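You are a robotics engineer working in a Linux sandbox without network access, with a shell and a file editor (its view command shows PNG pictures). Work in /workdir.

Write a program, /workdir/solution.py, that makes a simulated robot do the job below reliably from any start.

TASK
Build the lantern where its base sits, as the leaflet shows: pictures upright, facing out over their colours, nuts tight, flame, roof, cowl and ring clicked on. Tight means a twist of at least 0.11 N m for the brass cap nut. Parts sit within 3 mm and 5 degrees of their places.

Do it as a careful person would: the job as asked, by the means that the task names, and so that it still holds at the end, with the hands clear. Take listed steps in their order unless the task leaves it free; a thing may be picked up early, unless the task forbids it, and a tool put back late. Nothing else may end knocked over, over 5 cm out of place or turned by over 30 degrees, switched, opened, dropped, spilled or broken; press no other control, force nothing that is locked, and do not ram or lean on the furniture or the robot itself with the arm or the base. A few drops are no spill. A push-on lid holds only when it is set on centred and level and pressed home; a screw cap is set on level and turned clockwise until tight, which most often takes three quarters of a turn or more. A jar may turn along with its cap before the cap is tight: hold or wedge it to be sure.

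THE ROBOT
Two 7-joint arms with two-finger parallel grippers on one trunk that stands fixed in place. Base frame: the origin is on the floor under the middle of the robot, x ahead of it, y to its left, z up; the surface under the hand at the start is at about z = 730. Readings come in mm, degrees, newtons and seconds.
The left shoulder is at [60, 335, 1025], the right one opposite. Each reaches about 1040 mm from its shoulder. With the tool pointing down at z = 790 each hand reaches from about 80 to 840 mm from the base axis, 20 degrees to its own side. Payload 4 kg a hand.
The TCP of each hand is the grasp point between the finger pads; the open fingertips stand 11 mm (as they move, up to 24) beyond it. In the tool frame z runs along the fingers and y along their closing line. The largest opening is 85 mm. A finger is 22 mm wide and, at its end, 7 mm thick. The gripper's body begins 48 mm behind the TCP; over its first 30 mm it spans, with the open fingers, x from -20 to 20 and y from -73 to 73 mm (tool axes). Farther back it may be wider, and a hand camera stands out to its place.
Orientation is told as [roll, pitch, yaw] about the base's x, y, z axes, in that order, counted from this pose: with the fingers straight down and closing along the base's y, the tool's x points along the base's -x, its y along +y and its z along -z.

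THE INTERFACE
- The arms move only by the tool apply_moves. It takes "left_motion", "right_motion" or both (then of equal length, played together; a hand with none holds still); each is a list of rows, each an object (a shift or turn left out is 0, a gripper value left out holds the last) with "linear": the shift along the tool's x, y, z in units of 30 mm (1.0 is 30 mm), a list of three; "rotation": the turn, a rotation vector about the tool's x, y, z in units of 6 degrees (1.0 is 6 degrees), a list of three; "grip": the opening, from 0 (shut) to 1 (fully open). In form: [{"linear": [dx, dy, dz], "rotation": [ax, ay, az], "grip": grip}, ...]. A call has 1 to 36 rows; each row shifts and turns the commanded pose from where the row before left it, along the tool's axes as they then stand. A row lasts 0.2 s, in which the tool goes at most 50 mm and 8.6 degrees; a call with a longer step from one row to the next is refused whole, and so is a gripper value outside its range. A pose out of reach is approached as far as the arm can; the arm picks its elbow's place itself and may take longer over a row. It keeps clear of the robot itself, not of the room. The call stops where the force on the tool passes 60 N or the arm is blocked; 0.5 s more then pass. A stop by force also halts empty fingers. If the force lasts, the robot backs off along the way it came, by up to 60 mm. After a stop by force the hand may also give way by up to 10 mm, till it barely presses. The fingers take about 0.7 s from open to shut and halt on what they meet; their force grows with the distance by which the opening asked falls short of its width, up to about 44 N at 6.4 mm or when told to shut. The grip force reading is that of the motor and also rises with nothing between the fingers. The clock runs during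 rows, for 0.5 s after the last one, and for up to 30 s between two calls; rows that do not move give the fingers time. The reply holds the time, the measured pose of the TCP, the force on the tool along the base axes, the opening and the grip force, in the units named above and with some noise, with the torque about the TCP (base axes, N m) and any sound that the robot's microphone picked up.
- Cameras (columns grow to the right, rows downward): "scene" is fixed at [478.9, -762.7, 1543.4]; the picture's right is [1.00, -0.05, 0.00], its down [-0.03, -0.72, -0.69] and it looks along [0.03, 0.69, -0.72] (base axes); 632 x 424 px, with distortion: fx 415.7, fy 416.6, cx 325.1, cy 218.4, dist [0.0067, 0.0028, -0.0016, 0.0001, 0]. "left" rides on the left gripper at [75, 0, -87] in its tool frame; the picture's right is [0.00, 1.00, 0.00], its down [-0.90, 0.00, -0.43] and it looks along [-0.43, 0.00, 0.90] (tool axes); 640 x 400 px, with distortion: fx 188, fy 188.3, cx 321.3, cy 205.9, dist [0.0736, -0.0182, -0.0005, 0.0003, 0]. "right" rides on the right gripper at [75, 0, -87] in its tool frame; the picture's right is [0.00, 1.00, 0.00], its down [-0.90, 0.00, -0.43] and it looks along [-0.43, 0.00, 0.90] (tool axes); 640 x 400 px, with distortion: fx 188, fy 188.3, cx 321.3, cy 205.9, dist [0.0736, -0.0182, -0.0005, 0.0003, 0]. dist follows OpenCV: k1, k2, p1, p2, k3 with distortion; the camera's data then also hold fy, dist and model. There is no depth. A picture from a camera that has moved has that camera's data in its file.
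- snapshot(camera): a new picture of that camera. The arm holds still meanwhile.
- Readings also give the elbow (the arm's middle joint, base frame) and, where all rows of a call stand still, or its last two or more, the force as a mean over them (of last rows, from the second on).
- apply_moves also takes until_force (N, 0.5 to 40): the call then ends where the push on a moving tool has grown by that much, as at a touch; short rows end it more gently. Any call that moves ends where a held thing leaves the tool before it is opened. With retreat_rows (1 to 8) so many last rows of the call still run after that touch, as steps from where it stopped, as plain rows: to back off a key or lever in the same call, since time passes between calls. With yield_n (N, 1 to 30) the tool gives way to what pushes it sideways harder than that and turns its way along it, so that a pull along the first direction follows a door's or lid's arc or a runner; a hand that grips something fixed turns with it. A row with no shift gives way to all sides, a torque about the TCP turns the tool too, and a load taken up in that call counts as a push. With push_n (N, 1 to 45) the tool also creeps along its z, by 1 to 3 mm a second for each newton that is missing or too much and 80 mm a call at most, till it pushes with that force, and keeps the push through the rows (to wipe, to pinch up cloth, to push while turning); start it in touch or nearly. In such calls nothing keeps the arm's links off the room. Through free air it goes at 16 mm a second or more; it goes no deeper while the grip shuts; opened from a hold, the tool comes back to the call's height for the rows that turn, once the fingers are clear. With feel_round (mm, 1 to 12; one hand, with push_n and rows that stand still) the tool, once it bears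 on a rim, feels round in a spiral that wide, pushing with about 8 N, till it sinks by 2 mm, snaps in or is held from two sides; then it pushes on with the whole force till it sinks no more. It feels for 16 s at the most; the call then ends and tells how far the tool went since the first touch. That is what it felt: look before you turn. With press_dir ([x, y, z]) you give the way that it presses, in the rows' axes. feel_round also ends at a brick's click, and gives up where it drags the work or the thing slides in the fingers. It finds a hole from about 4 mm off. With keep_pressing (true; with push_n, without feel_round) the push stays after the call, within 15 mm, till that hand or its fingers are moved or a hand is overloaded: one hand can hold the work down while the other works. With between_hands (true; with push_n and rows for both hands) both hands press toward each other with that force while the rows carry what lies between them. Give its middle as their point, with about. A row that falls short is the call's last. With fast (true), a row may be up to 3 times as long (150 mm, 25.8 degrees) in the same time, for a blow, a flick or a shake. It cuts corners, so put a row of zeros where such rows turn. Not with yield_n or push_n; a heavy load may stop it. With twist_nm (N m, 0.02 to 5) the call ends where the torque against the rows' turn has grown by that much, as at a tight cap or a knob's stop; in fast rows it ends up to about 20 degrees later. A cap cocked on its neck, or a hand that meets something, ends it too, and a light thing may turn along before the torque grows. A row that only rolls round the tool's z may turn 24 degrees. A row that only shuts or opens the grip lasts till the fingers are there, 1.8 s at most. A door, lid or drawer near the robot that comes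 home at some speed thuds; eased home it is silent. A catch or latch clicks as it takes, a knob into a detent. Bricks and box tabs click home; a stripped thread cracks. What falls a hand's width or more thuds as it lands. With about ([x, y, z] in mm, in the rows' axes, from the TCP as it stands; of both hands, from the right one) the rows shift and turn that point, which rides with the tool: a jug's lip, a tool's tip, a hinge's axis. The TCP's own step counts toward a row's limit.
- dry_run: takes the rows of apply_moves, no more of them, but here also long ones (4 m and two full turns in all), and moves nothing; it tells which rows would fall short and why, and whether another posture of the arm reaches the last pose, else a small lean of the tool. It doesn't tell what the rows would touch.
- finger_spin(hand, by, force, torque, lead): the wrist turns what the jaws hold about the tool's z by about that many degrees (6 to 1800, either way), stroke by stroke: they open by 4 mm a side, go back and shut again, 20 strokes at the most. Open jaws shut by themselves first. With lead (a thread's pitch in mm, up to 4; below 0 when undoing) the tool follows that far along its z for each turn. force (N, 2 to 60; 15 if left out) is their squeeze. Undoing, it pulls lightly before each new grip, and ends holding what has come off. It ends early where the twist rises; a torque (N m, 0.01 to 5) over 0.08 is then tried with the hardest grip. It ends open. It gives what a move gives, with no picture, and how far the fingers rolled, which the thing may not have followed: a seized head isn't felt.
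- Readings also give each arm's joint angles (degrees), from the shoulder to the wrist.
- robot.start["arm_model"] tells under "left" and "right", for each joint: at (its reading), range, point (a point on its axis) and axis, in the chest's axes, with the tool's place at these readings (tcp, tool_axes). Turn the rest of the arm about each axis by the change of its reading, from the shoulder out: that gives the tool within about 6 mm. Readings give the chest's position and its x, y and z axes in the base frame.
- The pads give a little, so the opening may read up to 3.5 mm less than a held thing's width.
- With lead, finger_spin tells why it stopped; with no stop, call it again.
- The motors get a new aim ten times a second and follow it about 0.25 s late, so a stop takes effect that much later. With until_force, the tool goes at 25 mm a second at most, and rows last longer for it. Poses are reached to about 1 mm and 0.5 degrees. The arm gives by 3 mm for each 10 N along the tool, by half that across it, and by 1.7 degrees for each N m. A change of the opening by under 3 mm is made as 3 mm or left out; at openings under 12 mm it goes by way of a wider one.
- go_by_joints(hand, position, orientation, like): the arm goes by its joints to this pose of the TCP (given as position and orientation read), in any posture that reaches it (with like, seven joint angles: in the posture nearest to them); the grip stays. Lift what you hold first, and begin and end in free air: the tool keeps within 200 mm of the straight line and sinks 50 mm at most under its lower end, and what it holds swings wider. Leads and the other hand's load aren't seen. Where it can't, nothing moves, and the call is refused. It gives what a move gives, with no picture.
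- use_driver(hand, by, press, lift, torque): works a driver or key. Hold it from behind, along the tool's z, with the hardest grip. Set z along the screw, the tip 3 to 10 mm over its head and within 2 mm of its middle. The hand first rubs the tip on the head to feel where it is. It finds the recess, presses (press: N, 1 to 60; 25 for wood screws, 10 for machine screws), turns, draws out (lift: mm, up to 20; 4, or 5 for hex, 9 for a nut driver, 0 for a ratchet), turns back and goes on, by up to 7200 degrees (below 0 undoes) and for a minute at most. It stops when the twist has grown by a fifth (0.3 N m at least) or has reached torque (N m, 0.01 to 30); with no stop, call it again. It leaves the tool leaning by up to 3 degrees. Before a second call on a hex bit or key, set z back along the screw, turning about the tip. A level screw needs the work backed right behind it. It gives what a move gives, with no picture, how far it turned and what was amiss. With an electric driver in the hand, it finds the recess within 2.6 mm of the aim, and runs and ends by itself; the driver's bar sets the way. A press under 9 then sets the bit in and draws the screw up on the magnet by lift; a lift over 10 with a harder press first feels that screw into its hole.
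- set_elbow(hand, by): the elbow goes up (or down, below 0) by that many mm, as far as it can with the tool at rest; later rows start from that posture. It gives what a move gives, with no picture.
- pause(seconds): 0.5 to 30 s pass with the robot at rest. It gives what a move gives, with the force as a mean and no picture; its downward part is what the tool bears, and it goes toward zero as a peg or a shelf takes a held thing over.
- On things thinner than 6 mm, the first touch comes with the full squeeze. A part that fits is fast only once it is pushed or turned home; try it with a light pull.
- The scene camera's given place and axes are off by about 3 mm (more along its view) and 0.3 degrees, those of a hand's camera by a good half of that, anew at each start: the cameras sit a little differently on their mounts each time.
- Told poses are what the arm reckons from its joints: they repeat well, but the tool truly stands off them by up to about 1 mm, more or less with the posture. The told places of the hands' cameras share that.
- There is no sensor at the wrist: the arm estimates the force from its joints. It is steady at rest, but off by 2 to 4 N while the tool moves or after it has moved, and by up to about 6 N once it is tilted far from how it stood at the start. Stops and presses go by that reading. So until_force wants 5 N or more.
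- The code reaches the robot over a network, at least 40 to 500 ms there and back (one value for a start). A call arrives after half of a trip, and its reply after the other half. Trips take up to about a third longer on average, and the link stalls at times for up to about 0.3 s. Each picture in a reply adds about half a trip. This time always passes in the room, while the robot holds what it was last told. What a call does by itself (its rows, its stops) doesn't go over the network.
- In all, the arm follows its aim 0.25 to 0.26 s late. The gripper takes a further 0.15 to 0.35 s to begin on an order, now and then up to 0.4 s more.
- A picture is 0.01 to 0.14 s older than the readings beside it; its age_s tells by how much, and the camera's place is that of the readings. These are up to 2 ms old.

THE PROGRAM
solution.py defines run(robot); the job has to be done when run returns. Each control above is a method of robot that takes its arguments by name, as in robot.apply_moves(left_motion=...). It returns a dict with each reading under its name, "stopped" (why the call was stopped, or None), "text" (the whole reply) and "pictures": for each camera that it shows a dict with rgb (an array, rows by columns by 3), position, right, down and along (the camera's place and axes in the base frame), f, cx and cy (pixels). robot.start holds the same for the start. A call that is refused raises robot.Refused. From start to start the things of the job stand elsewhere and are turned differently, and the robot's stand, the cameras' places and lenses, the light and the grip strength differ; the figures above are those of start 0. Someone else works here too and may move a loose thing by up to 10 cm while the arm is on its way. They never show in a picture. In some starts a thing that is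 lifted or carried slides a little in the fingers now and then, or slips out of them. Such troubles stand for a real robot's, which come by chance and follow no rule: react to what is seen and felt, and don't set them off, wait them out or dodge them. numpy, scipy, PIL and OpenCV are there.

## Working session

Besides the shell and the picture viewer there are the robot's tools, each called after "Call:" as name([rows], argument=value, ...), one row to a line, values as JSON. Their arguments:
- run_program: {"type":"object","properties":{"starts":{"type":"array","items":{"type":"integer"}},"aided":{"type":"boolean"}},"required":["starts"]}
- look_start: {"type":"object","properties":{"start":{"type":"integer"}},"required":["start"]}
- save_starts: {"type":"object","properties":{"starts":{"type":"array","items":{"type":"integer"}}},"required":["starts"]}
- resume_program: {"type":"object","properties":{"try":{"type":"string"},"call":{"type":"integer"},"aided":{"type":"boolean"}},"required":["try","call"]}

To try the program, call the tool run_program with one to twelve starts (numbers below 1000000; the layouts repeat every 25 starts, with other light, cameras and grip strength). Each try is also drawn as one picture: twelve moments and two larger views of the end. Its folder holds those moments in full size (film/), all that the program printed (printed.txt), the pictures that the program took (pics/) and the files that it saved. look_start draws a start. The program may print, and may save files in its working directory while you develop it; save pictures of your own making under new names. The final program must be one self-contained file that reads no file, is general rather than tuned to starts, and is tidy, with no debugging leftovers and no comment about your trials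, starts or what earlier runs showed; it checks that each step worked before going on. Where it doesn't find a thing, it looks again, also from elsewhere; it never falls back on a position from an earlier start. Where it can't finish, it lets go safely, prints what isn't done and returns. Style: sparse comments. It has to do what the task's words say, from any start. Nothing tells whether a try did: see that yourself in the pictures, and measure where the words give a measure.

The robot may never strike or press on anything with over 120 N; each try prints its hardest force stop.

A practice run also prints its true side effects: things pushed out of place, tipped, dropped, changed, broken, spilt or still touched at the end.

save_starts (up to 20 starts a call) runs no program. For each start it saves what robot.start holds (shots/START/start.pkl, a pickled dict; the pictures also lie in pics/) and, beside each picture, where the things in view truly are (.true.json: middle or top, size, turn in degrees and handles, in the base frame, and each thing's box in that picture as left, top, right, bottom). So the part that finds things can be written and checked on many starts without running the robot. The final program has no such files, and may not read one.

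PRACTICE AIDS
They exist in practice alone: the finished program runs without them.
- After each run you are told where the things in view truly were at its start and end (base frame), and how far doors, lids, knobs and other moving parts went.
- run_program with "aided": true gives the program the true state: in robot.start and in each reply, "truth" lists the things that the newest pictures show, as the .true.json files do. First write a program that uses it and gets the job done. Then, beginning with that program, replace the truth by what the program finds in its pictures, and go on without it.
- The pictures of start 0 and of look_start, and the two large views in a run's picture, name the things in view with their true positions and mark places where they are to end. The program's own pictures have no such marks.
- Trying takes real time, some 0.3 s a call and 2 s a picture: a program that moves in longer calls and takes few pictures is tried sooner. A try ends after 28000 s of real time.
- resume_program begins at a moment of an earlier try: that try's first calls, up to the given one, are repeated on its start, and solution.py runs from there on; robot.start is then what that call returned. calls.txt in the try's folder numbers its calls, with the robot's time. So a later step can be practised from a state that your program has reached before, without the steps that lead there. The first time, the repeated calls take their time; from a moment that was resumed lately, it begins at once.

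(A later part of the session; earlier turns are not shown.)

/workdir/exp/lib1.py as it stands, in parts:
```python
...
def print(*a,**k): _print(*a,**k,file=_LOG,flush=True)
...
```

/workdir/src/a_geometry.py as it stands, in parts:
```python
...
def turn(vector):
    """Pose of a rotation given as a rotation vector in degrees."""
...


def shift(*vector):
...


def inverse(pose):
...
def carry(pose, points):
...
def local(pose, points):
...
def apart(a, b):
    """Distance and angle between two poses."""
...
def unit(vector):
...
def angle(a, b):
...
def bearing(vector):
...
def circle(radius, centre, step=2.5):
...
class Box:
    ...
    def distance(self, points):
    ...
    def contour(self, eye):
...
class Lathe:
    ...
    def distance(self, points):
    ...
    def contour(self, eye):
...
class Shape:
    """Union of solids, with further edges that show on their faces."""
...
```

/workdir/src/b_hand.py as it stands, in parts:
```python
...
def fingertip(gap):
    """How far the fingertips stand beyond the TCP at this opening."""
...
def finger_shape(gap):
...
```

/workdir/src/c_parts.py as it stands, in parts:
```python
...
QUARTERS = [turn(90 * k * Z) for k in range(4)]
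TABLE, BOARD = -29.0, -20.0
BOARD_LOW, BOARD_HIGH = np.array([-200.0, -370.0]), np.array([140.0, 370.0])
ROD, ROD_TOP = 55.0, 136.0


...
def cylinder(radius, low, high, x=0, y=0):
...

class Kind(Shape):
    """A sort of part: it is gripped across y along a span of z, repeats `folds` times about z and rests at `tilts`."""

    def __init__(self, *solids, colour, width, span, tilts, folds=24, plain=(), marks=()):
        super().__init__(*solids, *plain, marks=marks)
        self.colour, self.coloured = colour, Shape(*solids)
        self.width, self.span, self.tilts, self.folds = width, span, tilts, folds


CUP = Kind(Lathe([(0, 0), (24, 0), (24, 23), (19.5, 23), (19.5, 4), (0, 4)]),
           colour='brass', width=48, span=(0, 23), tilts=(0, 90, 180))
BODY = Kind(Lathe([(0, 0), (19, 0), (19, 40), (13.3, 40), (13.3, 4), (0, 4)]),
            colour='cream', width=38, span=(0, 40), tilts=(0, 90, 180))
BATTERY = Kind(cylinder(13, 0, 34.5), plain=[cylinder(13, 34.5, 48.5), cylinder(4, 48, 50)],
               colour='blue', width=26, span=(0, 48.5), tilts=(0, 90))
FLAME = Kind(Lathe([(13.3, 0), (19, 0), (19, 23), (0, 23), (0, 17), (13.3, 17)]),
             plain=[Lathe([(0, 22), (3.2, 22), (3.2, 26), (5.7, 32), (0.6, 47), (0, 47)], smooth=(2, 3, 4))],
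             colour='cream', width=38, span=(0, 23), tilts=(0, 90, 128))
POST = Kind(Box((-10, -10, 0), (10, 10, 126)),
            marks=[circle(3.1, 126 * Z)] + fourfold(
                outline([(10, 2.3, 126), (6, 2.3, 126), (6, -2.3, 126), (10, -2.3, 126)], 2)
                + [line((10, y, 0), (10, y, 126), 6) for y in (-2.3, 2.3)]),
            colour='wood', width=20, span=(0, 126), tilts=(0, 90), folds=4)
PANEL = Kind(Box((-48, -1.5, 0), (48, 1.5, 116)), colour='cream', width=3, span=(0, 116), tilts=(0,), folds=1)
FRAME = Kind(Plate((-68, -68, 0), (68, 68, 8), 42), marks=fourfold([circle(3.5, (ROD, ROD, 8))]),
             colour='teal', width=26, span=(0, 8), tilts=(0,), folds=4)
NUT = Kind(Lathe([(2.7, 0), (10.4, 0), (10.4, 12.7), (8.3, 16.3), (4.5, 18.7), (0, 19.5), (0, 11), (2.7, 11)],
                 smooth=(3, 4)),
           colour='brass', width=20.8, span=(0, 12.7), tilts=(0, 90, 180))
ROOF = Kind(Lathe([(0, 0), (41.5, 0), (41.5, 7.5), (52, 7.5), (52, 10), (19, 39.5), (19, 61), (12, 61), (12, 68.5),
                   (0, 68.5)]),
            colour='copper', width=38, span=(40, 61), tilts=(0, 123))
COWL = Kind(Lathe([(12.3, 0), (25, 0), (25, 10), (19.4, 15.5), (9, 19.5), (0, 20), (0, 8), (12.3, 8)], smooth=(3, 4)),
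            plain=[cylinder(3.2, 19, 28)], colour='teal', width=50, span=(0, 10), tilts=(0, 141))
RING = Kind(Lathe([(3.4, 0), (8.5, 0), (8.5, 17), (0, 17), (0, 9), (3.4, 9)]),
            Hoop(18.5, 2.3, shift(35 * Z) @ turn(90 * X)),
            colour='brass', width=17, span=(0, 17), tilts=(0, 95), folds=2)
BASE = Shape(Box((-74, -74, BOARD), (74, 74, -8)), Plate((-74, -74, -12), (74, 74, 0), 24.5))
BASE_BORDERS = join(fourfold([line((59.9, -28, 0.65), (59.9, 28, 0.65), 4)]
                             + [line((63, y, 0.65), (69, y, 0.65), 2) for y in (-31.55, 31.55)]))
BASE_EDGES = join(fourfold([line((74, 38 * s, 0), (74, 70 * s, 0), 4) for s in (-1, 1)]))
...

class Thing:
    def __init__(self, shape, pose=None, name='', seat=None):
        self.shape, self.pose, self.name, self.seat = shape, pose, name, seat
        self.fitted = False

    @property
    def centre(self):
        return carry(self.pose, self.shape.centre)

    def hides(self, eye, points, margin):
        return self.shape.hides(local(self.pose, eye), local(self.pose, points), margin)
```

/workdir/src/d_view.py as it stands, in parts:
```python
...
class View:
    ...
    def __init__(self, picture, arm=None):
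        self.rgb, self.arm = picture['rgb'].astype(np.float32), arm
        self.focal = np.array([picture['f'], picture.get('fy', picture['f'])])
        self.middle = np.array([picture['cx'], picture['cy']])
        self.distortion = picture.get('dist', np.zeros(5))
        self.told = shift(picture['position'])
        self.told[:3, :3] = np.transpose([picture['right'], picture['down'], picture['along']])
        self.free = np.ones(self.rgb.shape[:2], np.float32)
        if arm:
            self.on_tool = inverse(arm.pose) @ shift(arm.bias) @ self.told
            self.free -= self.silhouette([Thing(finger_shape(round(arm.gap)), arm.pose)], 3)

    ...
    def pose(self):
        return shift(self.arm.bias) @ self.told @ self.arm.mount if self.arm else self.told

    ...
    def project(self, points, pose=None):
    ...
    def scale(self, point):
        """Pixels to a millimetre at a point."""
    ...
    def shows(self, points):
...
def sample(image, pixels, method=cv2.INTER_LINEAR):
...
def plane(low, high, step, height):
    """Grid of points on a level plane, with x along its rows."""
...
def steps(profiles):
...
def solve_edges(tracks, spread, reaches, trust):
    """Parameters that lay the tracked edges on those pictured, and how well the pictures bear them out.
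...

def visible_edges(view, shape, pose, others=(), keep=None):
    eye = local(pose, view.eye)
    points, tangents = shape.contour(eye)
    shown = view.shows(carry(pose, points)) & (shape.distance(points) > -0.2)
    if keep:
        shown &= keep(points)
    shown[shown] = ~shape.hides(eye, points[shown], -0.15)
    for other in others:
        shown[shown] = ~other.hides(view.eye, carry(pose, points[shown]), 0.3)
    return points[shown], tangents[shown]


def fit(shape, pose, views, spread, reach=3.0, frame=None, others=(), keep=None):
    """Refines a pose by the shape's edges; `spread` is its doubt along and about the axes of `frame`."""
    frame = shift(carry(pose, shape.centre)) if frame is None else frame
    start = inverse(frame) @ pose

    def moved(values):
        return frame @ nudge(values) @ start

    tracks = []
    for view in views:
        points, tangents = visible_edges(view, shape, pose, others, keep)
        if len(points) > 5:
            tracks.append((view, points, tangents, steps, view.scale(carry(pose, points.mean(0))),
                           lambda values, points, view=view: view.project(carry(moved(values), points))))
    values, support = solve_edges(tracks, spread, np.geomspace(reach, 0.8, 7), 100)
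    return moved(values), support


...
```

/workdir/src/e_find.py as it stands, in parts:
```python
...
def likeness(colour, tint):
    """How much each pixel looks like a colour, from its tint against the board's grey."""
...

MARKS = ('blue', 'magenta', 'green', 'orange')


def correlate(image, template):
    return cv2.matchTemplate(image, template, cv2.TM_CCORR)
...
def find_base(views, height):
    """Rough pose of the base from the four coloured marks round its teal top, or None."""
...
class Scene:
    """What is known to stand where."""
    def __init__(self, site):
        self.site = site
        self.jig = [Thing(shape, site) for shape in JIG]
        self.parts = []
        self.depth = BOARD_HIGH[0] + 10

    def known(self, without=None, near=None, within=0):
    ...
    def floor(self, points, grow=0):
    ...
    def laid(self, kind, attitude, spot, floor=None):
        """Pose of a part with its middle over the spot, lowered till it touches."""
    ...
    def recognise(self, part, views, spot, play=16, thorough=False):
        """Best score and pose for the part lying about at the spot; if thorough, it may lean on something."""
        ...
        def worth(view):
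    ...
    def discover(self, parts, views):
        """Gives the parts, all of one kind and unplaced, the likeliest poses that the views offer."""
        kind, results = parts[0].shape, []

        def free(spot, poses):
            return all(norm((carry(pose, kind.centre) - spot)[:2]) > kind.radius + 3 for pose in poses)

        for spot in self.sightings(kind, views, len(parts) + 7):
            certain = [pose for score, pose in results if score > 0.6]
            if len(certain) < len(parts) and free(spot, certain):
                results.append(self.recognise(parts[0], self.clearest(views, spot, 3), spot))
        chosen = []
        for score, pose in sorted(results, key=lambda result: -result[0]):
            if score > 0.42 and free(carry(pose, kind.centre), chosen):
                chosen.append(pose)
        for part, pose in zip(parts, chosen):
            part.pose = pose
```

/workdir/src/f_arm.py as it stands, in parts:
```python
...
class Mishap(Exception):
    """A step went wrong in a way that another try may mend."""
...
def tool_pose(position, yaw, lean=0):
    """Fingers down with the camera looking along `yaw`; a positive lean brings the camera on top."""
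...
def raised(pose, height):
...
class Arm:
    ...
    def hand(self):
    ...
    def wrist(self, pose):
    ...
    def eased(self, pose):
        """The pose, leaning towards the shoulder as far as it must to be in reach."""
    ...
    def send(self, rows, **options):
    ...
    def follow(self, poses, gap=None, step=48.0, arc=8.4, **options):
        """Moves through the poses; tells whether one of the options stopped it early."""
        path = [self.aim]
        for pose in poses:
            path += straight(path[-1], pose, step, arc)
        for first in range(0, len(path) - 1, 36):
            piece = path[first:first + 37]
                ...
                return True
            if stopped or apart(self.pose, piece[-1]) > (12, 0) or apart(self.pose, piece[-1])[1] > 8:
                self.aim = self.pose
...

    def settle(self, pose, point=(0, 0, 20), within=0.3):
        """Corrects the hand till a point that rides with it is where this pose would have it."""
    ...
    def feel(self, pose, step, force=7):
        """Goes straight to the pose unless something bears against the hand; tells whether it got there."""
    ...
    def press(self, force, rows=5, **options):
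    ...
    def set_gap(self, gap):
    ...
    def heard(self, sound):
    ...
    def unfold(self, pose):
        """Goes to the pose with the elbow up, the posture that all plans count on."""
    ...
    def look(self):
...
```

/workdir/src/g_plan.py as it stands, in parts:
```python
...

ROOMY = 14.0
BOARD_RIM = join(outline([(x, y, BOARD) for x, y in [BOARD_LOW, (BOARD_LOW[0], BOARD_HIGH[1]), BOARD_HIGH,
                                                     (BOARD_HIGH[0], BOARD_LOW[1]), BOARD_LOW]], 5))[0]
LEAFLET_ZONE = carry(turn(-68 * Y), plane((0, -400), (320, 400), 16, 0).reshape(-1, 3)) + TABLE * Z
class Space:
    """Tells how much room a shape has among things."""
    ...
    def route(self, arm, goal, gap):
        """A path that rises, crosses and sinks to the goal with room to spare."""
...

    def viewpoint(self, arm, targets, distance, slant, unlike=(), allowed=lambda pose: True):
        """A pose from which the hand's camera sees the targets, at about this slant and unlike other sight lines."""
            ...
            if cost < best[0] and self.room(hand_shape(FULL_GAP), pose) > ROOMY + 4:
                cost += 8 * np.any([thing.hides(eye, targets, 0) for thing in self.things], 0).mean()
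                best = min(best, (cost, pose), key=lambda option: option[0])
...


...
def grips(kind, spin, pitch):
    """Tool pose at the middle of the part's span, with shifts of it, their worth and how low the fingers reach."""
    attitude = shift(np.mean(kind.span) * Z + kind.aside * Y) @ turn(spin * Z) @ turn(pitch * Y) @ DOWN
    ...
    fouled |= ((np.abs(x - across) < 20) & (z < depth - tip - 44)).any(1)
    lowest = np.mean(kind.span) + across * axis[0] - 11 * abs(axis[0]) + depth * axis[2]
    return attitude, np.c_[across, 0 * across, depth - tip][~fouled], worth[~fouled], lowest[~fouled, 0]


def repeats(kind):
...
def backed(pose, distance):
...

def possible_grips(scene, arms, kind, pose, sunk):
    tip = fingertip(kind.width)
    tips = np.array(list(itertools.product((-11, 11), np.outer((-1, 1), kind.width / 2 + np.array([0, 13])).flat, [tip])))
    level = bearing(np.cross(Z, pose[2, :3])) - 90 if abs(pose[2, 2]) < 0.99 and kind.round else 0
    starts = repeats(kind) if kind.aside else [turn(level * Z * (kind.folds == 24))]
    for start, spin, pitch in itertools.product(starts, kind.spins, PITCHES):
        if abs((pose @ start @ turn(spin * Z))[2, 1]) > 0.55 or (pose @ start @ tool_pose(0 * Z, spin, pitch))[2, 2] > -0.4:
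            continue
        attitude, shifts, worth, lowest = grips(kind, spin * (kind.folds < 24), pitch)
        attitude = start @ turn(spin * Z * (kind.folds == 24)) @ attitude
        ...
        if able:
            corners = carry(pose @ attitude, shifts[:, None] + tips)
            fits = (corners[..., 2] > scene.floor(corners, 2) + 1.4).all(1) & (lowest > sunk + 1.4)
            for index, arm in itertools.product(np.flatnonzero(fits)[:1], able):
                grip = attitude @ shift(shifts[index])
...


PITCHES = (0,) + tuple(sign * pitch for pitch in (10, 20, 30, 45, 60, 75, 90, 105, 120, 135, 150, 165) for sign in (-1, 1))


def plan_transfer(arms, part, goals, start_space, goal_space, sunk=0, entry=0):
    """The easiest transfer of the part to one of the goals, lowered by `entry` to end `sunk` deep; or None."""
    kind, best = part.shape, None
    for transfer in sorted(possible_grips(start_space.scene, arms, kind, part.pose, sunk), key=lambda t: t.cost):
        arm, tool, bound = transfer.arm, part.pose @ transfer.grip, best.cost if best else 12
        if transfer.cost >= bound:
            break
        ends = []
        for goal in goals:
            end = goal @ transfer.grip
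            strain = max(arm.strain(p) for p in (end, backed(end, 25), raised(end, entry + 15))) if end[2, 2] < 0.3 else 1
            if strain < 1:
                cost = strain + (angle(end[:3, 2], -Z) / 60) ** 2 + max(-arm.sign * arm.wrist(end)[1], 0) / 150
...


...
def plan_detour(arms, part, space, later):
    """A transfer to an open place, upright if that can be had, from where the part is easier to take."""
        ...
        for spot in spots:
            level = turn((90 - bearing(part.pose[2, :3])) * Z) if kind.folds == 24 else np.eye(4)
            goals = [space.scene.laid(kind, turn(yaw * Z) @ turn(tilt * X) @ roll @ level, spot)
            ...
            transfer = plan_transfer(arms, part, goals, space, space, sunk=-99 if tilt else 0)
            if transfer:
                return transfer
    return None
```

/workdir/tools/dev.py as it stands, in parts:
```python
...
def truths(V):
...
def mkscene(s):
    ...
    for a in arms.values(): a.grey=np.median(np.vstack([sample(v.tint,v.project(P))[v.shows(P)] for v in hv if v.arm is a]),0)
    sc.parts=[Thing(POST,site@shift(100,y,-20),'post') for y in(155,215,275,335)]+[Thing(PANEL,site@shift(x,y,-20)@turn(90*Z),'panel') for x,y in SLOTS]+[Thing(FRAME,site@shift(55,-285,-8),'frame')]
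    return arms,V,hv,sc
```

```bash
cd /workdir && python3 - <<'E'
s=open('src/f_arm.py').read()
s=s.replace("if stopped or apart(self.pose, piece[-1]) > (12, 0) or apart(self.pose, piece[-1])[1] > 8:","if stopped or np.greater(apart(self.pose, piece[-1]), (12, 8)).any():")
open('src/f_arm.py','w').write(s)
s=open('src/c_parts.py').read()
a=s.index('class Kind'); b=s.index('CUP =')
s=s[:a]+'''class Kind(Shape):
    """A sort of part, with z as its axis and z = 0 at its foot.

    It is `width` wide for the fingers along the `span` of a line `aside` from the axis, every `spin` degrees
    round it; it looks the same `folds` times about z and can rest at the `tilts`.
    """

    def __init__(self, *solids, colour, width, span, tilts, folds=24, spin=15, aside=0, plain=(), marks=()):
        super().__init__(*solids, *plain, marks=marks)
        self.colour, self.coloured, self.tilts, self.folds = colour, Shape(*solids), tilts, folds
        self.width, self.span, self.spins, self.aside = width, span, range(0, 360, spin), aside


'''+s[b:]
s=s.replace("span=(0, 126), tilts=(0, 90), folds=4)","span=(100, 126), tilts=(0, 90), folds=4, spin=90)")
s=s.replace("PANEL = Kind(Box((-48, -1.5, 0), (48, 1.5, 116)), colour='cream', width=3, span=(0, 116), tilts=(0,), folds=1)","PANEL = Kind(Box((-48, -1.5, 0), (48, 1.5, 116)),\n             colour='cream', width=3, span=(86, 116), tilts=(0,), folds=1, spin=180)")
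s=s.replace("width=26, span=(0, 8), tilts=(0,), folds=4)","width=27, span=(0, 8), tilts=(0,), folds=4, spin=180, aside=54.5)")
a=s.index('JIG = ('); b=s.index('class Thing')
s=s[:a]+'''RODS = [Shape(cylinder(2.5, -8, ROD_TOP, x, y)) for x, y in CORNERS]
RACKS = [shift(x, y, BOARD) @ turn(90 * Z) for x in (-100, 5) for y in (190, 305)]
JIG = ([BASE, *RODS, Shape(cylinder(3, BOARD, BOARD + 9, -35, -135))]
       + [Shape(Box((74, -30, BOARD), (83, 30, -8), quarter)) for quarter in QUARTERS]
       + [Shape(Box((x - 6, -370, BOARD), (x + 6, -200, -8))) for x in (30, 80)]
       + [Shape(*(Box((-40, 2.5 * side, 0), (40, 14 * side, 18), rack) for side in (-1, 1))) for rack in RACKS])
MARKS = ('blue', 'magenta', 'green', 'orange')


class Thing:
    def __init__(self, shape, pose=None):
        self.shape, self.pose = shape, pose

    @property
    def centre(self):
        return carry(self.pose, self.shape.centre)

    def hides(self, eye, points, margin):
        return self.shape.hides(local(self.pose, eye), local(self.pose, points), margin)


class Part(Thing):
    """It first meets its mates `entry` above its seat, and ends with its lowest `sunk` out of the fingers' reach."""

    def __init__(self, name, kind, seat, entry, sunk=0, mates=(), clicks=False, stand=None, mark=None):
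        super().__init__(kind, stand)
        self.name, self.seat, self.entry, self.sunk = name, seat, entry, sunk
        self.mates, self.clicks, self.mark = list(mates), clicks, mark
        self.placed = self.done = False


def leaflet(site):
    """The parts in the order of the leaflet's steps."""
    def at(*place):
        return site @ shift(*place)

    cup = Part('candle cup', CUP, at(0, 0, -8), 8, sunk=8)
    body = Part('candle body', BODY, at(0, 0, -4), 19, sunk=19, mates=[cup])
    battery = Part('battery', BATTERY, at(0, 0, 0), 36, sunk=36, mates=[body])
    flame = Part('flame top', FLAME, at(0, 0, 36), 14, mates=[battery, body], clicks=True)
    posts = [Part('post', POST, at(x, y, -8), ROD_TOP + 8, stand=at(100, 155 + 60 * k, BOARD))
             for k, (x, y) in enumerate(CORNERS)]
    panels = []
    for picture, mark in ('flower', 'magenta'), ('wave', 'blue'), ('sun', 'orange'), ('leaf', 'green'):
        seat = site @ QUARTERS[MARKS.index(mark)] @ shift(ROD * X) @ turn(-90 * Z)
        beside = [post for post in posts if apart(post.seat, seat)[0] < 70]
        panels.append(Part(picture + ' panel', PANEL, seat, 118, mates=beside, mark=mark))
    frame = Part('top frame', FRAME, at(0, 0, 118), ROD_TOP - 118, sunk=-11, stand=at(55, -285, -8))
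    nuts = [Part('cap nut', NUT, at(x, y, 126 + THREAD), ROD_TOP - 126 - THREAD, sunk=-4) for x, y in CORNERS]
    roof = Part('roof', ROOF, at(0, 0, 118.5), 7.5, mates=[frame], clicks=True)
    cowl = Part('cowl', COWL, at(0, 0, 179.5), 7.5, mates=[roof], clicks=True)
    ring = Part('ring', RING, at(0, 0, 199.5) @ turn(90 * Z), 8, mates=[cowl], clicks=True)
    return [cup, body, battery, flame, *posts, *panels, frame, *nuts, roof, cowl, ring]
'''
s=s.replace("ROD, ROD_TOP = 55.0, 136.0\n","ROD, ROD_TOP, THREAD, PITCH = 55.0, 136.5, 5.3, 0.8\nCORNERS = [(ROD, -ROD), (ROD, ROD), (-ROD, -ROD), (-ROD, ROD)]\n")
open('src/c_parts.py','w').write(s)

s=open('src/g_plan.py').read()
s=s.replace('''    level = bearing(np.cross(Z, pose[2, :3])) - 90 if abs(pose[2, 2]) < 0.99 and kind.round else 0
    starts = repeats(kind) if kind.aside else [turn(level * Z * (kind.folds == 24))]
    for start, spin, pitch in itertools.product(starts, kind.spins, PITCHES):
''','''    for start, spin, pitch in itertools.product(repeats(kind) if kind.aside else [np.eye(4)], kind.spins, PITCHES):
''')
s=s.replace('''        attitude, shifts, worth, lowest = grips(''','''        attitude, shifts, worth = grips(''')
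s=s.replace('''            corners = carry(pose @ attitude, shifts[:, None] + tips)
            fits = (corners[..., 2] > scene.floor(corners, 2) + 1.4).all(1) & (lowest > sunk + 1.4)
''','''            on_part = carry(attitude, shifts[:, None] + tips)
            corners = carry(pose, on_part)
            fits = ((corners[..., 2] > scene.floor(corners, 2) + 1.4) & (clear(on_part, attitude[:3, 2]) > 1.4)).all(1)
''').replace("def possible_grips(scene, arms, kind, pose, sunk):","def possible_grips(scene, arms, kind, pose, clear):")
s=s.replace('''    lowest = np.mean(kind.span) + across * axis[0] - 11 * abs(axis[0]) + depth * axis[2]
''','').replace(", worth[~fouled], lowest[~fouled, 0]",", worth[~fouled]").replace("with shifts of it, their worth and how low the fingers reach","with shifts of it and their lengths of contact")
s=s.replace('''def plan_transfer(arms, part, goals, start_space, goal_space, sunk=0, entry=0):
    """The easiest transfer of the part to one of the goals, lowered by `entry` to end `sunk` deep; or None."""
    kind, best = part.shape, None
    for transfer in sorted(possible_grips(start_space.scene, arms, kind, part.pose, sunk), key=lambda t: t.cost):
''','''def plan_transfer(arms, part, goals, start_space, goal_space, sunk=0, entry=0):
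    """The easiest transfer of the part to one of the goals, lowered by `entry` to end `sunk` deep; or None."""
    def clear_at_goal(points, approach):
        if goals[0][2, 2] > 0.9:
            return points[..., 2] - sunk
        return kind.width / 2 - points[..., :2] @ unit(approach[:2])

    kind, best = part.shape, None
    for transfer in sorted(possible_grips(start_space.scene, arms, kind, part.pose, clear_at_goal), key=lambda t: t.cost):
''')
s=s.replace('''            strain = max(arm.strain(p) for p in (end, backed(end, 25), raised(end, entry + 15))) if end[2, 2] < 0.3 else 1
''','''            if end[2, 2] > 0.3 or abs(end[2, 1]) > 0.1:
                continue
            strain = max(arm.strain(p) for p in (end, backed(end, 25), raised(end, entry + 15)))
''')
a=s.index("            level = turn((90"); b=s.index("            if transfer:\n                return transfer")
s=s[:a]+'''            rolls = repeats(kind) if tilt else [np.eye(4)]
            goals = [space.scene.laid(kind, turn(yaw * Z) @ turn(tilt * X), spot) for yaw in range(0, 360, 20)]
            transfer = plan_transfer(arms, part, [goal @ roll for goal in goals for roll in rolls], space, space)
'''+s[b:]
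p=s[s.index('PITCHES ='):s.index('def plan_transfer')]
s=s.replace(p,'').replace("ROOMY = 14.0\n","ROOMY = 14.0\nPITCHES = sorted({*range(-165, 180, 15), -20, -10, 10, 20} - {-15, 15})\n")
s=s.replace("def viewpoint(self, arm, targets, distance, slant, unlike=(), allowed=lambda pose: True):","def viewpoint(self, arm, targets, through, distance, slant, unlike=(), allowed=lambda pose: True):")
s=s.replace("for thing in self.things], 0).mean()","for thing in self.things if thing not in through], 0).mean()")
open('src/g_plan.py','w').write(s)

s=open('src/e_find.py').read()
s=s.replace("MARKS = ('blue', 'magenta', 'green', 'orange')\n\n\n","")
s+='''
    def sort_panels(self, views):
        """Tells by their colours which panel stands in which rack, and which way it faces."""
        panels = [part for part in self.parts if part.mark]
        screens = [Thing(PANEL, rack) for rack in RACKS]
        face = carry(turn(90 * X), plane((-42, 24), (42, 112), 4, -1.8).reshape(-1, 3))
        evidence = {}
        for (index, rack), flip in itertools.product(enumerate(RACKS), QUARTERS[::2]):
            points, tints = carry(self.site @ rack @ flip, face), [np.zeros((200, 3))]
            for view in views:
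                eye, flat = local(self.site, view.eye), local(self.site, points)
                if unit(local(rack @ flip, eye) - PANEL.centre)[1] > 0.2:
                    shown = view.shows(points) & ~np.any([screen.hides(eye, flat, -0.1) for screen in screens], 0)
                    tints.append(sample(view.tint, view.project(points))[shown] - view.arm.grey)
            for panel in panels:
                amount = likeness(panel.mark, np.vstack(tints)).mean()
                if amount >= evidence.get((panel, index), (0,))[0]:
                    evidence[panel, index] = amount, self.site @ rack @ flip
        order = max(itertools.permutations(range(4)), key=lambda order: sum(evidence[k][0] for k in zip(panels, order)))
        for panel, index in zip(panels, order):
            amount, pose = evidence[panel, index]
            panel.pose = pose if amount > 0.02 else None

    def anchor(self, view, mates, screens):
        """Takes the arm's small error out of a view, by the base, its rods and the mates."""
        screens = [thing for thing in screens if thing.shape is not BASE]
        edges = []
        for (points, tangents), response in (BASE_BORDERS, ridges), (BASE_EDGES, steps):
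            shown = unscreened(view, carry(self.site, points), screens)
            edges.append((self.site, points[shown], tangents[shown], response))
        for thing in mates + [thing for thing in self.jig if thing.shape in RODS]:
            others = [screen for screen in screens if screen is not thing]
            edges.append((thing.pose, *visible_edges(view, thing.shape, thing.pose, others), steps))
        tracks = [(view, carry(pose, points), tangents @ pose[:3, :3].T, response, view.scale(carry(pose, points.mean(0))),
                   lambda values, points: view.project(points - values))
                  for pose, points, tangents, response in edges if len(points) > 5]
        view.offset = solve_edges(tracks, [0.6] * 3, [2.5, 2, 1.5, 1, 1], 60)[0]
'''
open('src/e_find.py','w').write(s)

s=open('src/d_view.py').read()
s=s.replace("        self.free = np.ones","        self.offset = np.zeros(3)\n        self.free = np.ones")
s=s.replace("return shift(self.arm.bias) @ self.told","return shift(self.arm.bias + self.offset) @ self.told")
a=s.index('def visible_edges'); b=s.index('def fit(')
s=s[:a]+'''def unscreened(view, points, screens):
    shown = view.shows(points)
    for screen in screens:
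        shown[shown] = ~screen.hides(view.eye, points[shown], 0.3)
    return shown


def visible_edges(view, shape, pose, others=()):
    eye = local(pose, view.eye)
    points, tangents = shape.contour(eye)
    shown = unscreened(view, carry(pose, points), others) & (shape.distance(points) > -0.2)
    shown[shown] = ~shape.hides(eye, points[shown], -0.15)
    return points[shown], tangents[shown]


'''+s[b:]
s=s.replace("others=(), keep=None):","others=()):").replace("others, keep)","others)")
open('src/d_view.py','w').write(s)
E
cat > src/h_build.py <<'E'


# ---------------------------------------------------------------- building

TABLE_HEIGHT = 730.0
# Places of the left hand over the base, with yaw and lean; the right hand mirrors them.
CALIBRATION_TOUR = [((-10, 70, 180), 90, 10), ((-85, 10, 180), 180, 0), ((-20, 0, 180), 180, 25), ((-20, -40, 180), 270, -25)]
SURVEY_TOURS = {'left': [((-215, 300, 200), 10), ((-110, 240, 200), 10), ((50, 200, 200), 25)],
                'right': [((-30, -440, 190), 10), ((-170, -440, 190), 10), ((-190, -200, 190), 10)]}
SEARCH_ORDER = (FRAME, ROOF, POST, CUP, COWL, BATTERY, FLAME, BODY, RING, NUT)
RETRY_OFFSETS = [(0, 0), (0, 0), (0, 0.7), (0, -0.7), (1, 0), (-1, 0), (0, 1.4), (0, -1.4)]


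class Builder:
    def __init__(self, robot):
        self.robot = robot
        self.arms = [Arm(robot, 'left'), Arm(robot, 'right')]
        self.scene = None

    def other(self, arm):
        return self.arms[arm is self.arms[0]]

    def space(self, arm):
        return Space(self.scene, self.scene.known(arm.part) + [self.other(arm).hand])

    def move(self, arm, goal, gap=None):
        arm.follow(self.space(arm).route(arm, goal, gap or arm.gap), gap)

    def park(self, arm):
        if apart(arm.aim, arm.rest)[0] > 20:
            self.move(arm, arm.rest)

    def look_from(self, arm, pose):
        self.move(arm, arm.eased(pose), FULL_GAP)
        return arm.look()

    # ------------------------------------------------------------ looking

    def find_site(self):
        for ahead, aside in (420, -120), (340, 40), (520, -60):
            for arm in self.arms:
                arm.unfold(tool_pose(arm.shoulder + (ahead, aside * arm.sign, -10), 180, 15))
            views = [arm.look() for arm in self.arms]
            site = find_base(views, TABLE_HEIGHT - TABLE)
            if site is not None:
                return site
        raise Mishap('the base is not in sight')

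    def calibrate(self, arm):
        self.park(self.other(arm))
        for rise in 0, 15, 30:
            middle = self.scene.site[:3, 3] + rise * Z
            views = [self.look_from(arm, tool_pose(middle + np.multiply(place, (1, arm.sign, 1)), yaw * arm.sign, lean))
                     for place, yaw, lean in CALIBRATION_TOUR]
            guesses = [self.scene.site, find_base(views[1:3], self.scene.site[2, 3])]
            arm.mount, site, support = max((calibrate(views, guess) for guess in guesses if guess is not None),
                                           key=lambda result: result[2])
            if support > 0.55:
                board = carry(site, plane(BOARD_LOW, BOARD_HIGH, 10, BOARD))
                arm.grey = np.median(np.vstack([sample(v.tint, v.project(board))[v.shows(board)] for v in views]), 0)
                return site, views
        raise Mishap(f'the {arm.side} camera does not make out the base')

    def tour(self, arm, offset=0):
        self.park(self.other(arm))
        return [self.look_from(arm, tool_pose(carry(self.scene.site, place) + offset, 180, lean))
                for place, lean in SURVEY_TOURS[arm.side]]

    def survey(self):
        """Finds the base, calibrates both cameras on it and finds the parts."""
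        self.scene, views, sites = Scene(self.find_site()), [], []
        for arm in self.arms:
            site, seen = self.calibrate(arm)
            sites.append(site)
            views += seen + self.tour(arm)
        site = shift(np.mean(sites, 0)[:3, 3]) @ turn(bearing(np.mean(sites, 0)[:3, 0]) * Z)
        for arm, own in zip(self.arms, sites):
            arm.bias = site[:3, 3] - own[:3, 3]
            arm.aim = arm.pose
        self.scene = Scene(site)
        self.scene.sort_panels(views)
        self.discover(views)

    def discover(self, views):
        for kind in SEARCH_ORDER:
            missing = [part for part in self.scene.parts if part.shape is kind and part.pose is None]
            if missing:
                self.scene.discover(missing, views)

    def search(self, part):
        for offset in (0, 0, 0), (50, 60, -20), (-30, -70, -10):
            views = []
            for arm in self.arms:
                views += self.tour(arm, offset)
                views += [self.look_from(arm, tool_pose(carry(self.scene.site, (x, 50 * arm.sign, 210)) + offset, 180, lean))
                          for x, lean in [(-190, 10), (20, 30)]]
            self.discover(views)
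            if part.pose is not None:
                return
        raise Mishap(f'the {part.name} is not in sight')

    def inspect(self, part):
        """Close pictures of a part from different sides."""
        targets, views = circle(0.6 * part.shape.radius, part.centre, 99)[0], []
        for arm in sorted(self.arms, key=lambda arm: norm(arm.shoulder - part.centre)):
            for slant in (45, 45, 10)[:3 - len(views)]:
                self.park(self.other(arm))
                pose = self.space(arm).viewpoint(arm, targets, [part], 100 + part.shape.radius, slant,
                                                 [part.centre - view.eye for view in views])
                if pose is not None:
                    views.append(self.look_from(arm, pose))
        return views

    def locate(self, part):
        """Makes sure of a loose part's pose, searching for it if it is not where it was."""
        for _ in range(3):
            if part.pose is None:
                self.search(part)
            views, spot = self.inspect(part), part.centre
            score, pose = self.scene.recognise(part, views, spot)
            if score < 0.62:
                score, pose = self.scene.recognise(part, views, spot, thorough=True)
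            part.pose = pose if score > 0.45 else None
            if part.pose is not None:
                return
            self.scene.discover([part], views)
        raise Mishap(f'the {part.name} cannot be made out')

    def sight(self, arm, helper):
        """Measures the held part and its mates in the same pictures; returns its seat as the mates truly stand."""
        part, views = arm.part, [hand.look() for hand in (arm, helper) if hand]
        things = self.scene.known(None, part.seat[:3, 3], 200) + [Thing(finger_shape(round(arm.gap)), arm.pose)]
        for view in views:
            self.scene.anchor(view, part.mates, things)
        for mate in part.mates:
            mate.pose = fit(mate.shape, mate.seat, views, (0.8, 0.8, 0.4, 0.5, 0.5, 2.5), 2.5,
                            others=[thing for thing in things if thing is not mate])[0]
        tool, others = shift(views[0].offset) @ arm.pose, [thing for thing in things if thing is not part]
        pads = backed(tool, 10 - fingertip(arm.gap))
        pose, support = fit(part.shape, tool @ arm.hold, views, (1.5, 0.3, 1.5, 0.2, 3, 0.3), 4, pads, others)
        arm.hold = inverse(arm.pose) @ pose
        return true_seat(part)

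    # ------------------------------------------------------------ handling

    def plan(self, part, things=None):
        space = Space(self.scene, things or self.scene.known(part))
        goals = [part.seat @ repeat for repeat in repeats(part.shape)]
        return plan_transfer(self.arms, part, goals, space, space, part.sunk, part.entry)

    def pick(self, part, transfer):
        arm, kind = transfer.arm, part.shape
        self.park(self.other(arm))
        ready = arm.eased(backed(part.pose @ transfer.grip, 50))
        self.move(arm, ready, transfer.opening)
        pose, support = fit(kind, part.pose, [arm.look()], (2, 2, 0.2, 0.5, 0.5, 3), 3.5,
                            others=self.scene.known(part, part.centre, 150))
        if support < 0.2:
            raise Mishap(f'the {part.name} has moved')
        part.pose, tool = pose, pose @ transfer.grip
        arm.follow([backed(tool, 35)])
        if arm.feel(backed(tool, 4), 8):
            arm.settle(tool, within=0.5)
            arm.set_gap(0)
        if abs(arm.gap - kind.width) > min(2.5, kind.width / 2):
            arm.set_gap(transfer.opening)
            arm.follow([ready], step=15)
            raise Mishap(f'the fingers missed the {part.name}')
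        missed = local(arm.pose, tool[:3, 3]) * (1, 0, 1)
        arm.part, arm.hold = part, shift(missed) @ inverse(transfer.grip)
        arm.follow([raised(tool, 25), arm.eased(raised(tool, 45))], step=12)

    def release(self, arm):
        part, arm.part = arm.part, None
        arm.set_gap(part.shape.width + 10)
        arm.follow([backed(arm.aim, 20), arm.eased(backed(arm.aim, 38))], step=12)

    def put_down(self, arm, goal):
        tool = goal @ inverse(arm.hold)
        self.move(arm, arm.eased(raised(tool, 25)))
        arm.feel(raised(tool, 4), 5)
        arm.feel(raised(tool, -0.5), 1)
        self.release(arm)

    def post_helper(self, arm):
        """Brings the free hand's camera to where it sees the held part meet its mates from the side."""
        helper, part = self.other(arm), arm.part
        mouth = raised(part.seat, part.entry + 3)
        ends = carry(mouth, [(x, 0, z) for x in (-1, 1) for z in (0, 10)] * np.array([part.shape.corners[:, 0].max(), 1, 1]))
        lowered = Thing(arm.hand.shape, part.seat @ inverse(arm.hold))
        space = Space(self.scene, self.scene.known() + [arm.hand, lowered])
        pose = space.viewpoint(helper, ends, [part, lowered], 130, 60, [mouth[:3, 3] - carry(arm.pose, CAMERA_AT), arm.pose[:3, 0]],
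                               lambda pose: helper.sign * (helper.wrist(pose) - arm.wrist(arm.pose))[1] > 200)
        if pose is None:
            return None
        helper.follow(space.route(helper, pose, FULL_GAP), FULL_GAP)
        return helper

    def lower(self, arm, seat):
        """Slides the held part down to its seat; returns how far above that it stops."""
        part = arm.part
        mouth = max(part.entry - 17, 0)
        for height, step in (mouth, 1.2), (min(mouth, 10), 5), (-1.5, 1.5):
            proud = part.pose[2, 3] - seat[2, 3]
            if proud > height + 1 and not arm.feel(raised(arm.aim, height - proud), step):
                break
        return part.pose[2, 3] - seat[2, 3]

    def insert(self, arm):
        part = arm.part

        def over(seat, height):
            return raised(seat, part.entry + height) @ inverse(arm.hold)

        seat = true_seat(part)
        self.move(arm, over(seat, 15))
        helper = self.post_helper(arm)
        for offset in RETRY_OFFSETS:
            arm.feel(over(seat, 5), 5)
            seat = self.sight(arm, helper)
            aimed = over(seat @ shift(*offset, 0), 2)
            arm.follow([raised(aimed, 2), aimed])
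            arm.settle(aimed, arm.hold[:3, 3])
            proud = self.lower(arm, seat)
            if proud > 2.5 and part.shape is not PANEL:
                arm.press(8, 2, feel_round=3)
                proud = self.lower(arm, seat)
            if part.clicks and proud < 5:
                for force in 15, 25, 35, 45:
                    arm.press(force, 10)
                    if arm.heard('click'):
                        break
                proud = part.pose[2, 3] - seat[2, 3]
            if proud < 2.5:
                self.release(arm)
                part.pose, part.placed = part.seat, True
                return
            arm.follow([raised(arm.aim, part.entry + 5 - proud)], step=8)
        raise Mishap(f'the {part.name} does not go in')

    def tighten(self, nut):
        options = []
        for arm, lean in itertools.product(self.arms, (0, 6, 10, 14, 18)):
            heading = bearing(nut.seat[:3, 3] - arm.shoulder) + 180
            foot = nut.seat[:3, 3] + (2.2 + 11 * np.sin(np.radians(lean)) - THREAD) * Z
            middle = backed(tool_pose(foot, heading, lean), fingertip(NUT.width))
            half = 0
            while half < 140 and all(arm.strain(about(nut.seat, s * (half + 10)) @ raised(middle, 2)) < 1.1 for s in (-1, 1)):
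                half += 10
            options.append((half - 2 * lean, half, arm, middle))
        _, half, arm, middle = max(options, key=lambda option: option[0])
        self.park(self.other(arm))
        stroke = [about(nut.seat, a) @ middle for a in np.linspace(half, -half, int(np.ceil(2 * half / 23)) + 1)]
        self.move(arm, arm.eased(raised(stroke[0], 40)), NUT.width + 10)
        arm.feel(stroke[0], 5)
        for _ in range(30):
            arm.settle(stroke[0], within=0.4)
            arm.set_gap(NUT.width - 3)
            arm.follow([raised(stroke[0], -0.6)])
            stopped = arm.follow([raised(pose, -0.8) for pose in stroke[1:]], arc=24, fast=True, twist_nm=0.1)
            if stopped:
                for _ in range(8):
                    arm.send([{}] * 4)
                    if arm.follow([about(nut.seat, -6) @ arm.aim], arc=1, twist_nm=0.16):
                        break
                arm.send([{}] * 4)
            arm.set_gap(NUT.width + 8)
            arm.send([{}] * 4)
            if stopped:
                break
            arm.follow(stroke[-2::-1], arc=24, fast=True)
        nut.pose = raised(nut.seat, -THREAD)
        arm.follow([arm.eased(raised(arm.aim, 35))], step=12)

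    def install(self, part):
        for attempt in range(6):
            try:
                if attempt or part.shape not in (POST, PANEL, FRAME):
                    self.locate(part)
                transfer = self.plan(part)
                if transfer:
                    part.seat = transfer.goal
                    self.pick(part, transfer)
                    self.insert(transfer.arm)
                    if part.shape is NUT:
                        self.tighten(part)
                    part.done = True
                    return
                self.set_aside(part)
            except Mishap as mishap:
                print(mishap)
                if any(arm.part for arm in self.arms):
                    raise
        raise Mishap(f'the {part.name} could not be fitted')

    def set_aside(self, part):
        space = Space(self.scene, self.scene.known(part))
        transfer = plan_detour(self.arms, part, space, space)
        if not transfer:
            raise Mishap(f'the {part.name} cannot be reached')
        self.pick(part, transfer)
        self.put_down(transfer.arm, transfer.goal)

    def build(self):
        self.survey()
        for part in self.scene.parts:
            self.install(part)
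        for arm in self.arms:
            self.park(arm)


def about(pose, degrees):
    return pose @ turn(degrees * Z) @ inverse(pose)


def true_seat(part):
    """The part's seat, moved as its mates stand off theirs where it meets them."""
    if not part.mates:
        return part.seat
    mouth = raised(part.seat, part.entry)
    nominal = np.array([np.clip(local(mouth, mate.seat[:3, 3]), -46, 46) * X for mate in part.mates])
    actual = np.array([carry(inverse(mouth) @ mate.pose @ inverse(mate.seat) @ mouth, point)
                       for mate, point in zip(part.mates, nominal)])
    skew = np.degrees(actual[:, 1] @ nominal[:, 0] / (nominal[:, 0] @ nominal[:, 0] + 1))
    return part.seat @ shift(*actual.mean(0)[:2], 0) @ turn(skew * Z)


def run(robot):
    builder = Builder(robot)
    try:
        builder.build()
    except Mishap as mishap:
        print('Stopped:', mishap)
E
python3 - <<'E'
s=open('/workdir/src/e_find.py').read()
s=s.replace('''        self.parts = []
        self.depth = BOARD_HIGH[0] + 10
''','''        self.parts = leaflet(site)
        self.depth = BOARD_HIGH[0] + 10
''').replace('''            part.pose = pose

    def sort_panels''','''            part.pose = pose
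            self.depth = max(self.depth, local(self.site, part.centre)[0] + kind.radius + 20)

    def sort_panels''')
open('/workdir/src/e_find.py','w').write(s)
s=open('/workdir/tools/dev.py').read()
a=s.index("    sc.parts=[Thing(POST"); s=s[:a]+"    sc.sort_panels(hv)\n    return arms,V,hv,sc\n"
open('/workdir/tools/dev.py','w').write(s)
E
cat > tools/det.py <<'E'
import sys,time; sys.path.insert(0,'/workdir/tools')
from dev import *
cv2.setNumThreads(1)
for s in map(int,sys.argv[1:]):
    t0=time.time(); arms,V,hv,sc=mkscene(s); T=truths(V); out=''
    b=find_base([V['sr1'],V['cl2']],759); out+=str(b[:2,3]-sc.site[:2,3])
    for k in SEARCH_ORDER:
        ps=[p for p in sc.parts if p.shape is k and p.pose is None]
        if ps: sc.discover(ps,hv)
    for p in sc.parts:
        if p.pose is None: out+=' MISSING '+p.name; continue
        tt=[t for t in T if p.name in t['name']]
        if tt:
            t=min(tt,key=lambda t:norm(t['centre']-p.centre)); d=norm(t['centre']-p.centre); a=angle(p.pose[:3,2],Z)-t['tilt']
            if (d<35 or p.shape is not NUT) and (d>2.5 or abs(a)>5): out+=' %s(%.0fmm %.0f/%d)'%(p.name,d,a,t['tilt'])
        if p.shape is RING: out+=' ring %.0f'%angle(p.pose[:3,2],Z)
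        if p.mark and p.pose[0,1]>0: out+=' FLIPPED'
    print(s,int(time.time()-t0),out,flush=True)
    pickle.dump([p.pose for p in sc.parts],open(f'/workdir/tools/found{s}.pkl','wb'))
E
export OMP_NUM_THREADS=1 OPENBLAS_NUM_THREADS=1; python3 tools/det.py 1 2 4 5 6 8 & python3 tools/det.py 9 10 12 19 22 23; wait
```

```text
1 36 [0. 0.] candle body(3mm 0/0) ring 95
2 33 [0. 0.] battery(3mm 2/0) MISSING leaf panel ring 95
4 40 [0. 0.] flame top(4mm -1/90) MISSING leaf panel cap nut(4mm 2/0) MISSING ring
5 46 [0. 0.] candle body(414mm 90/0) MISSING leaf panel ring 95
6 47 [ 0. -1.] MISSING leaf panel ring 95
8 51 [0. 1.] cap nut(3mm -5/30) ring 96Traceback (most recent call last):
  File "/workdir/tools/det.py", line 2, in <module>
    from dev import *
  File "/workdir/tools/dev.py", line 4, in <module>
    if os.path.exists('/tmp/m.png'): os.remove('/tmp/m.png')
                                     ~~~~~~~~~^^^^^^^^^^^^^^
FileNotFoundError: [Errno 2] No such file or directory: '/tmp/m.png'
```

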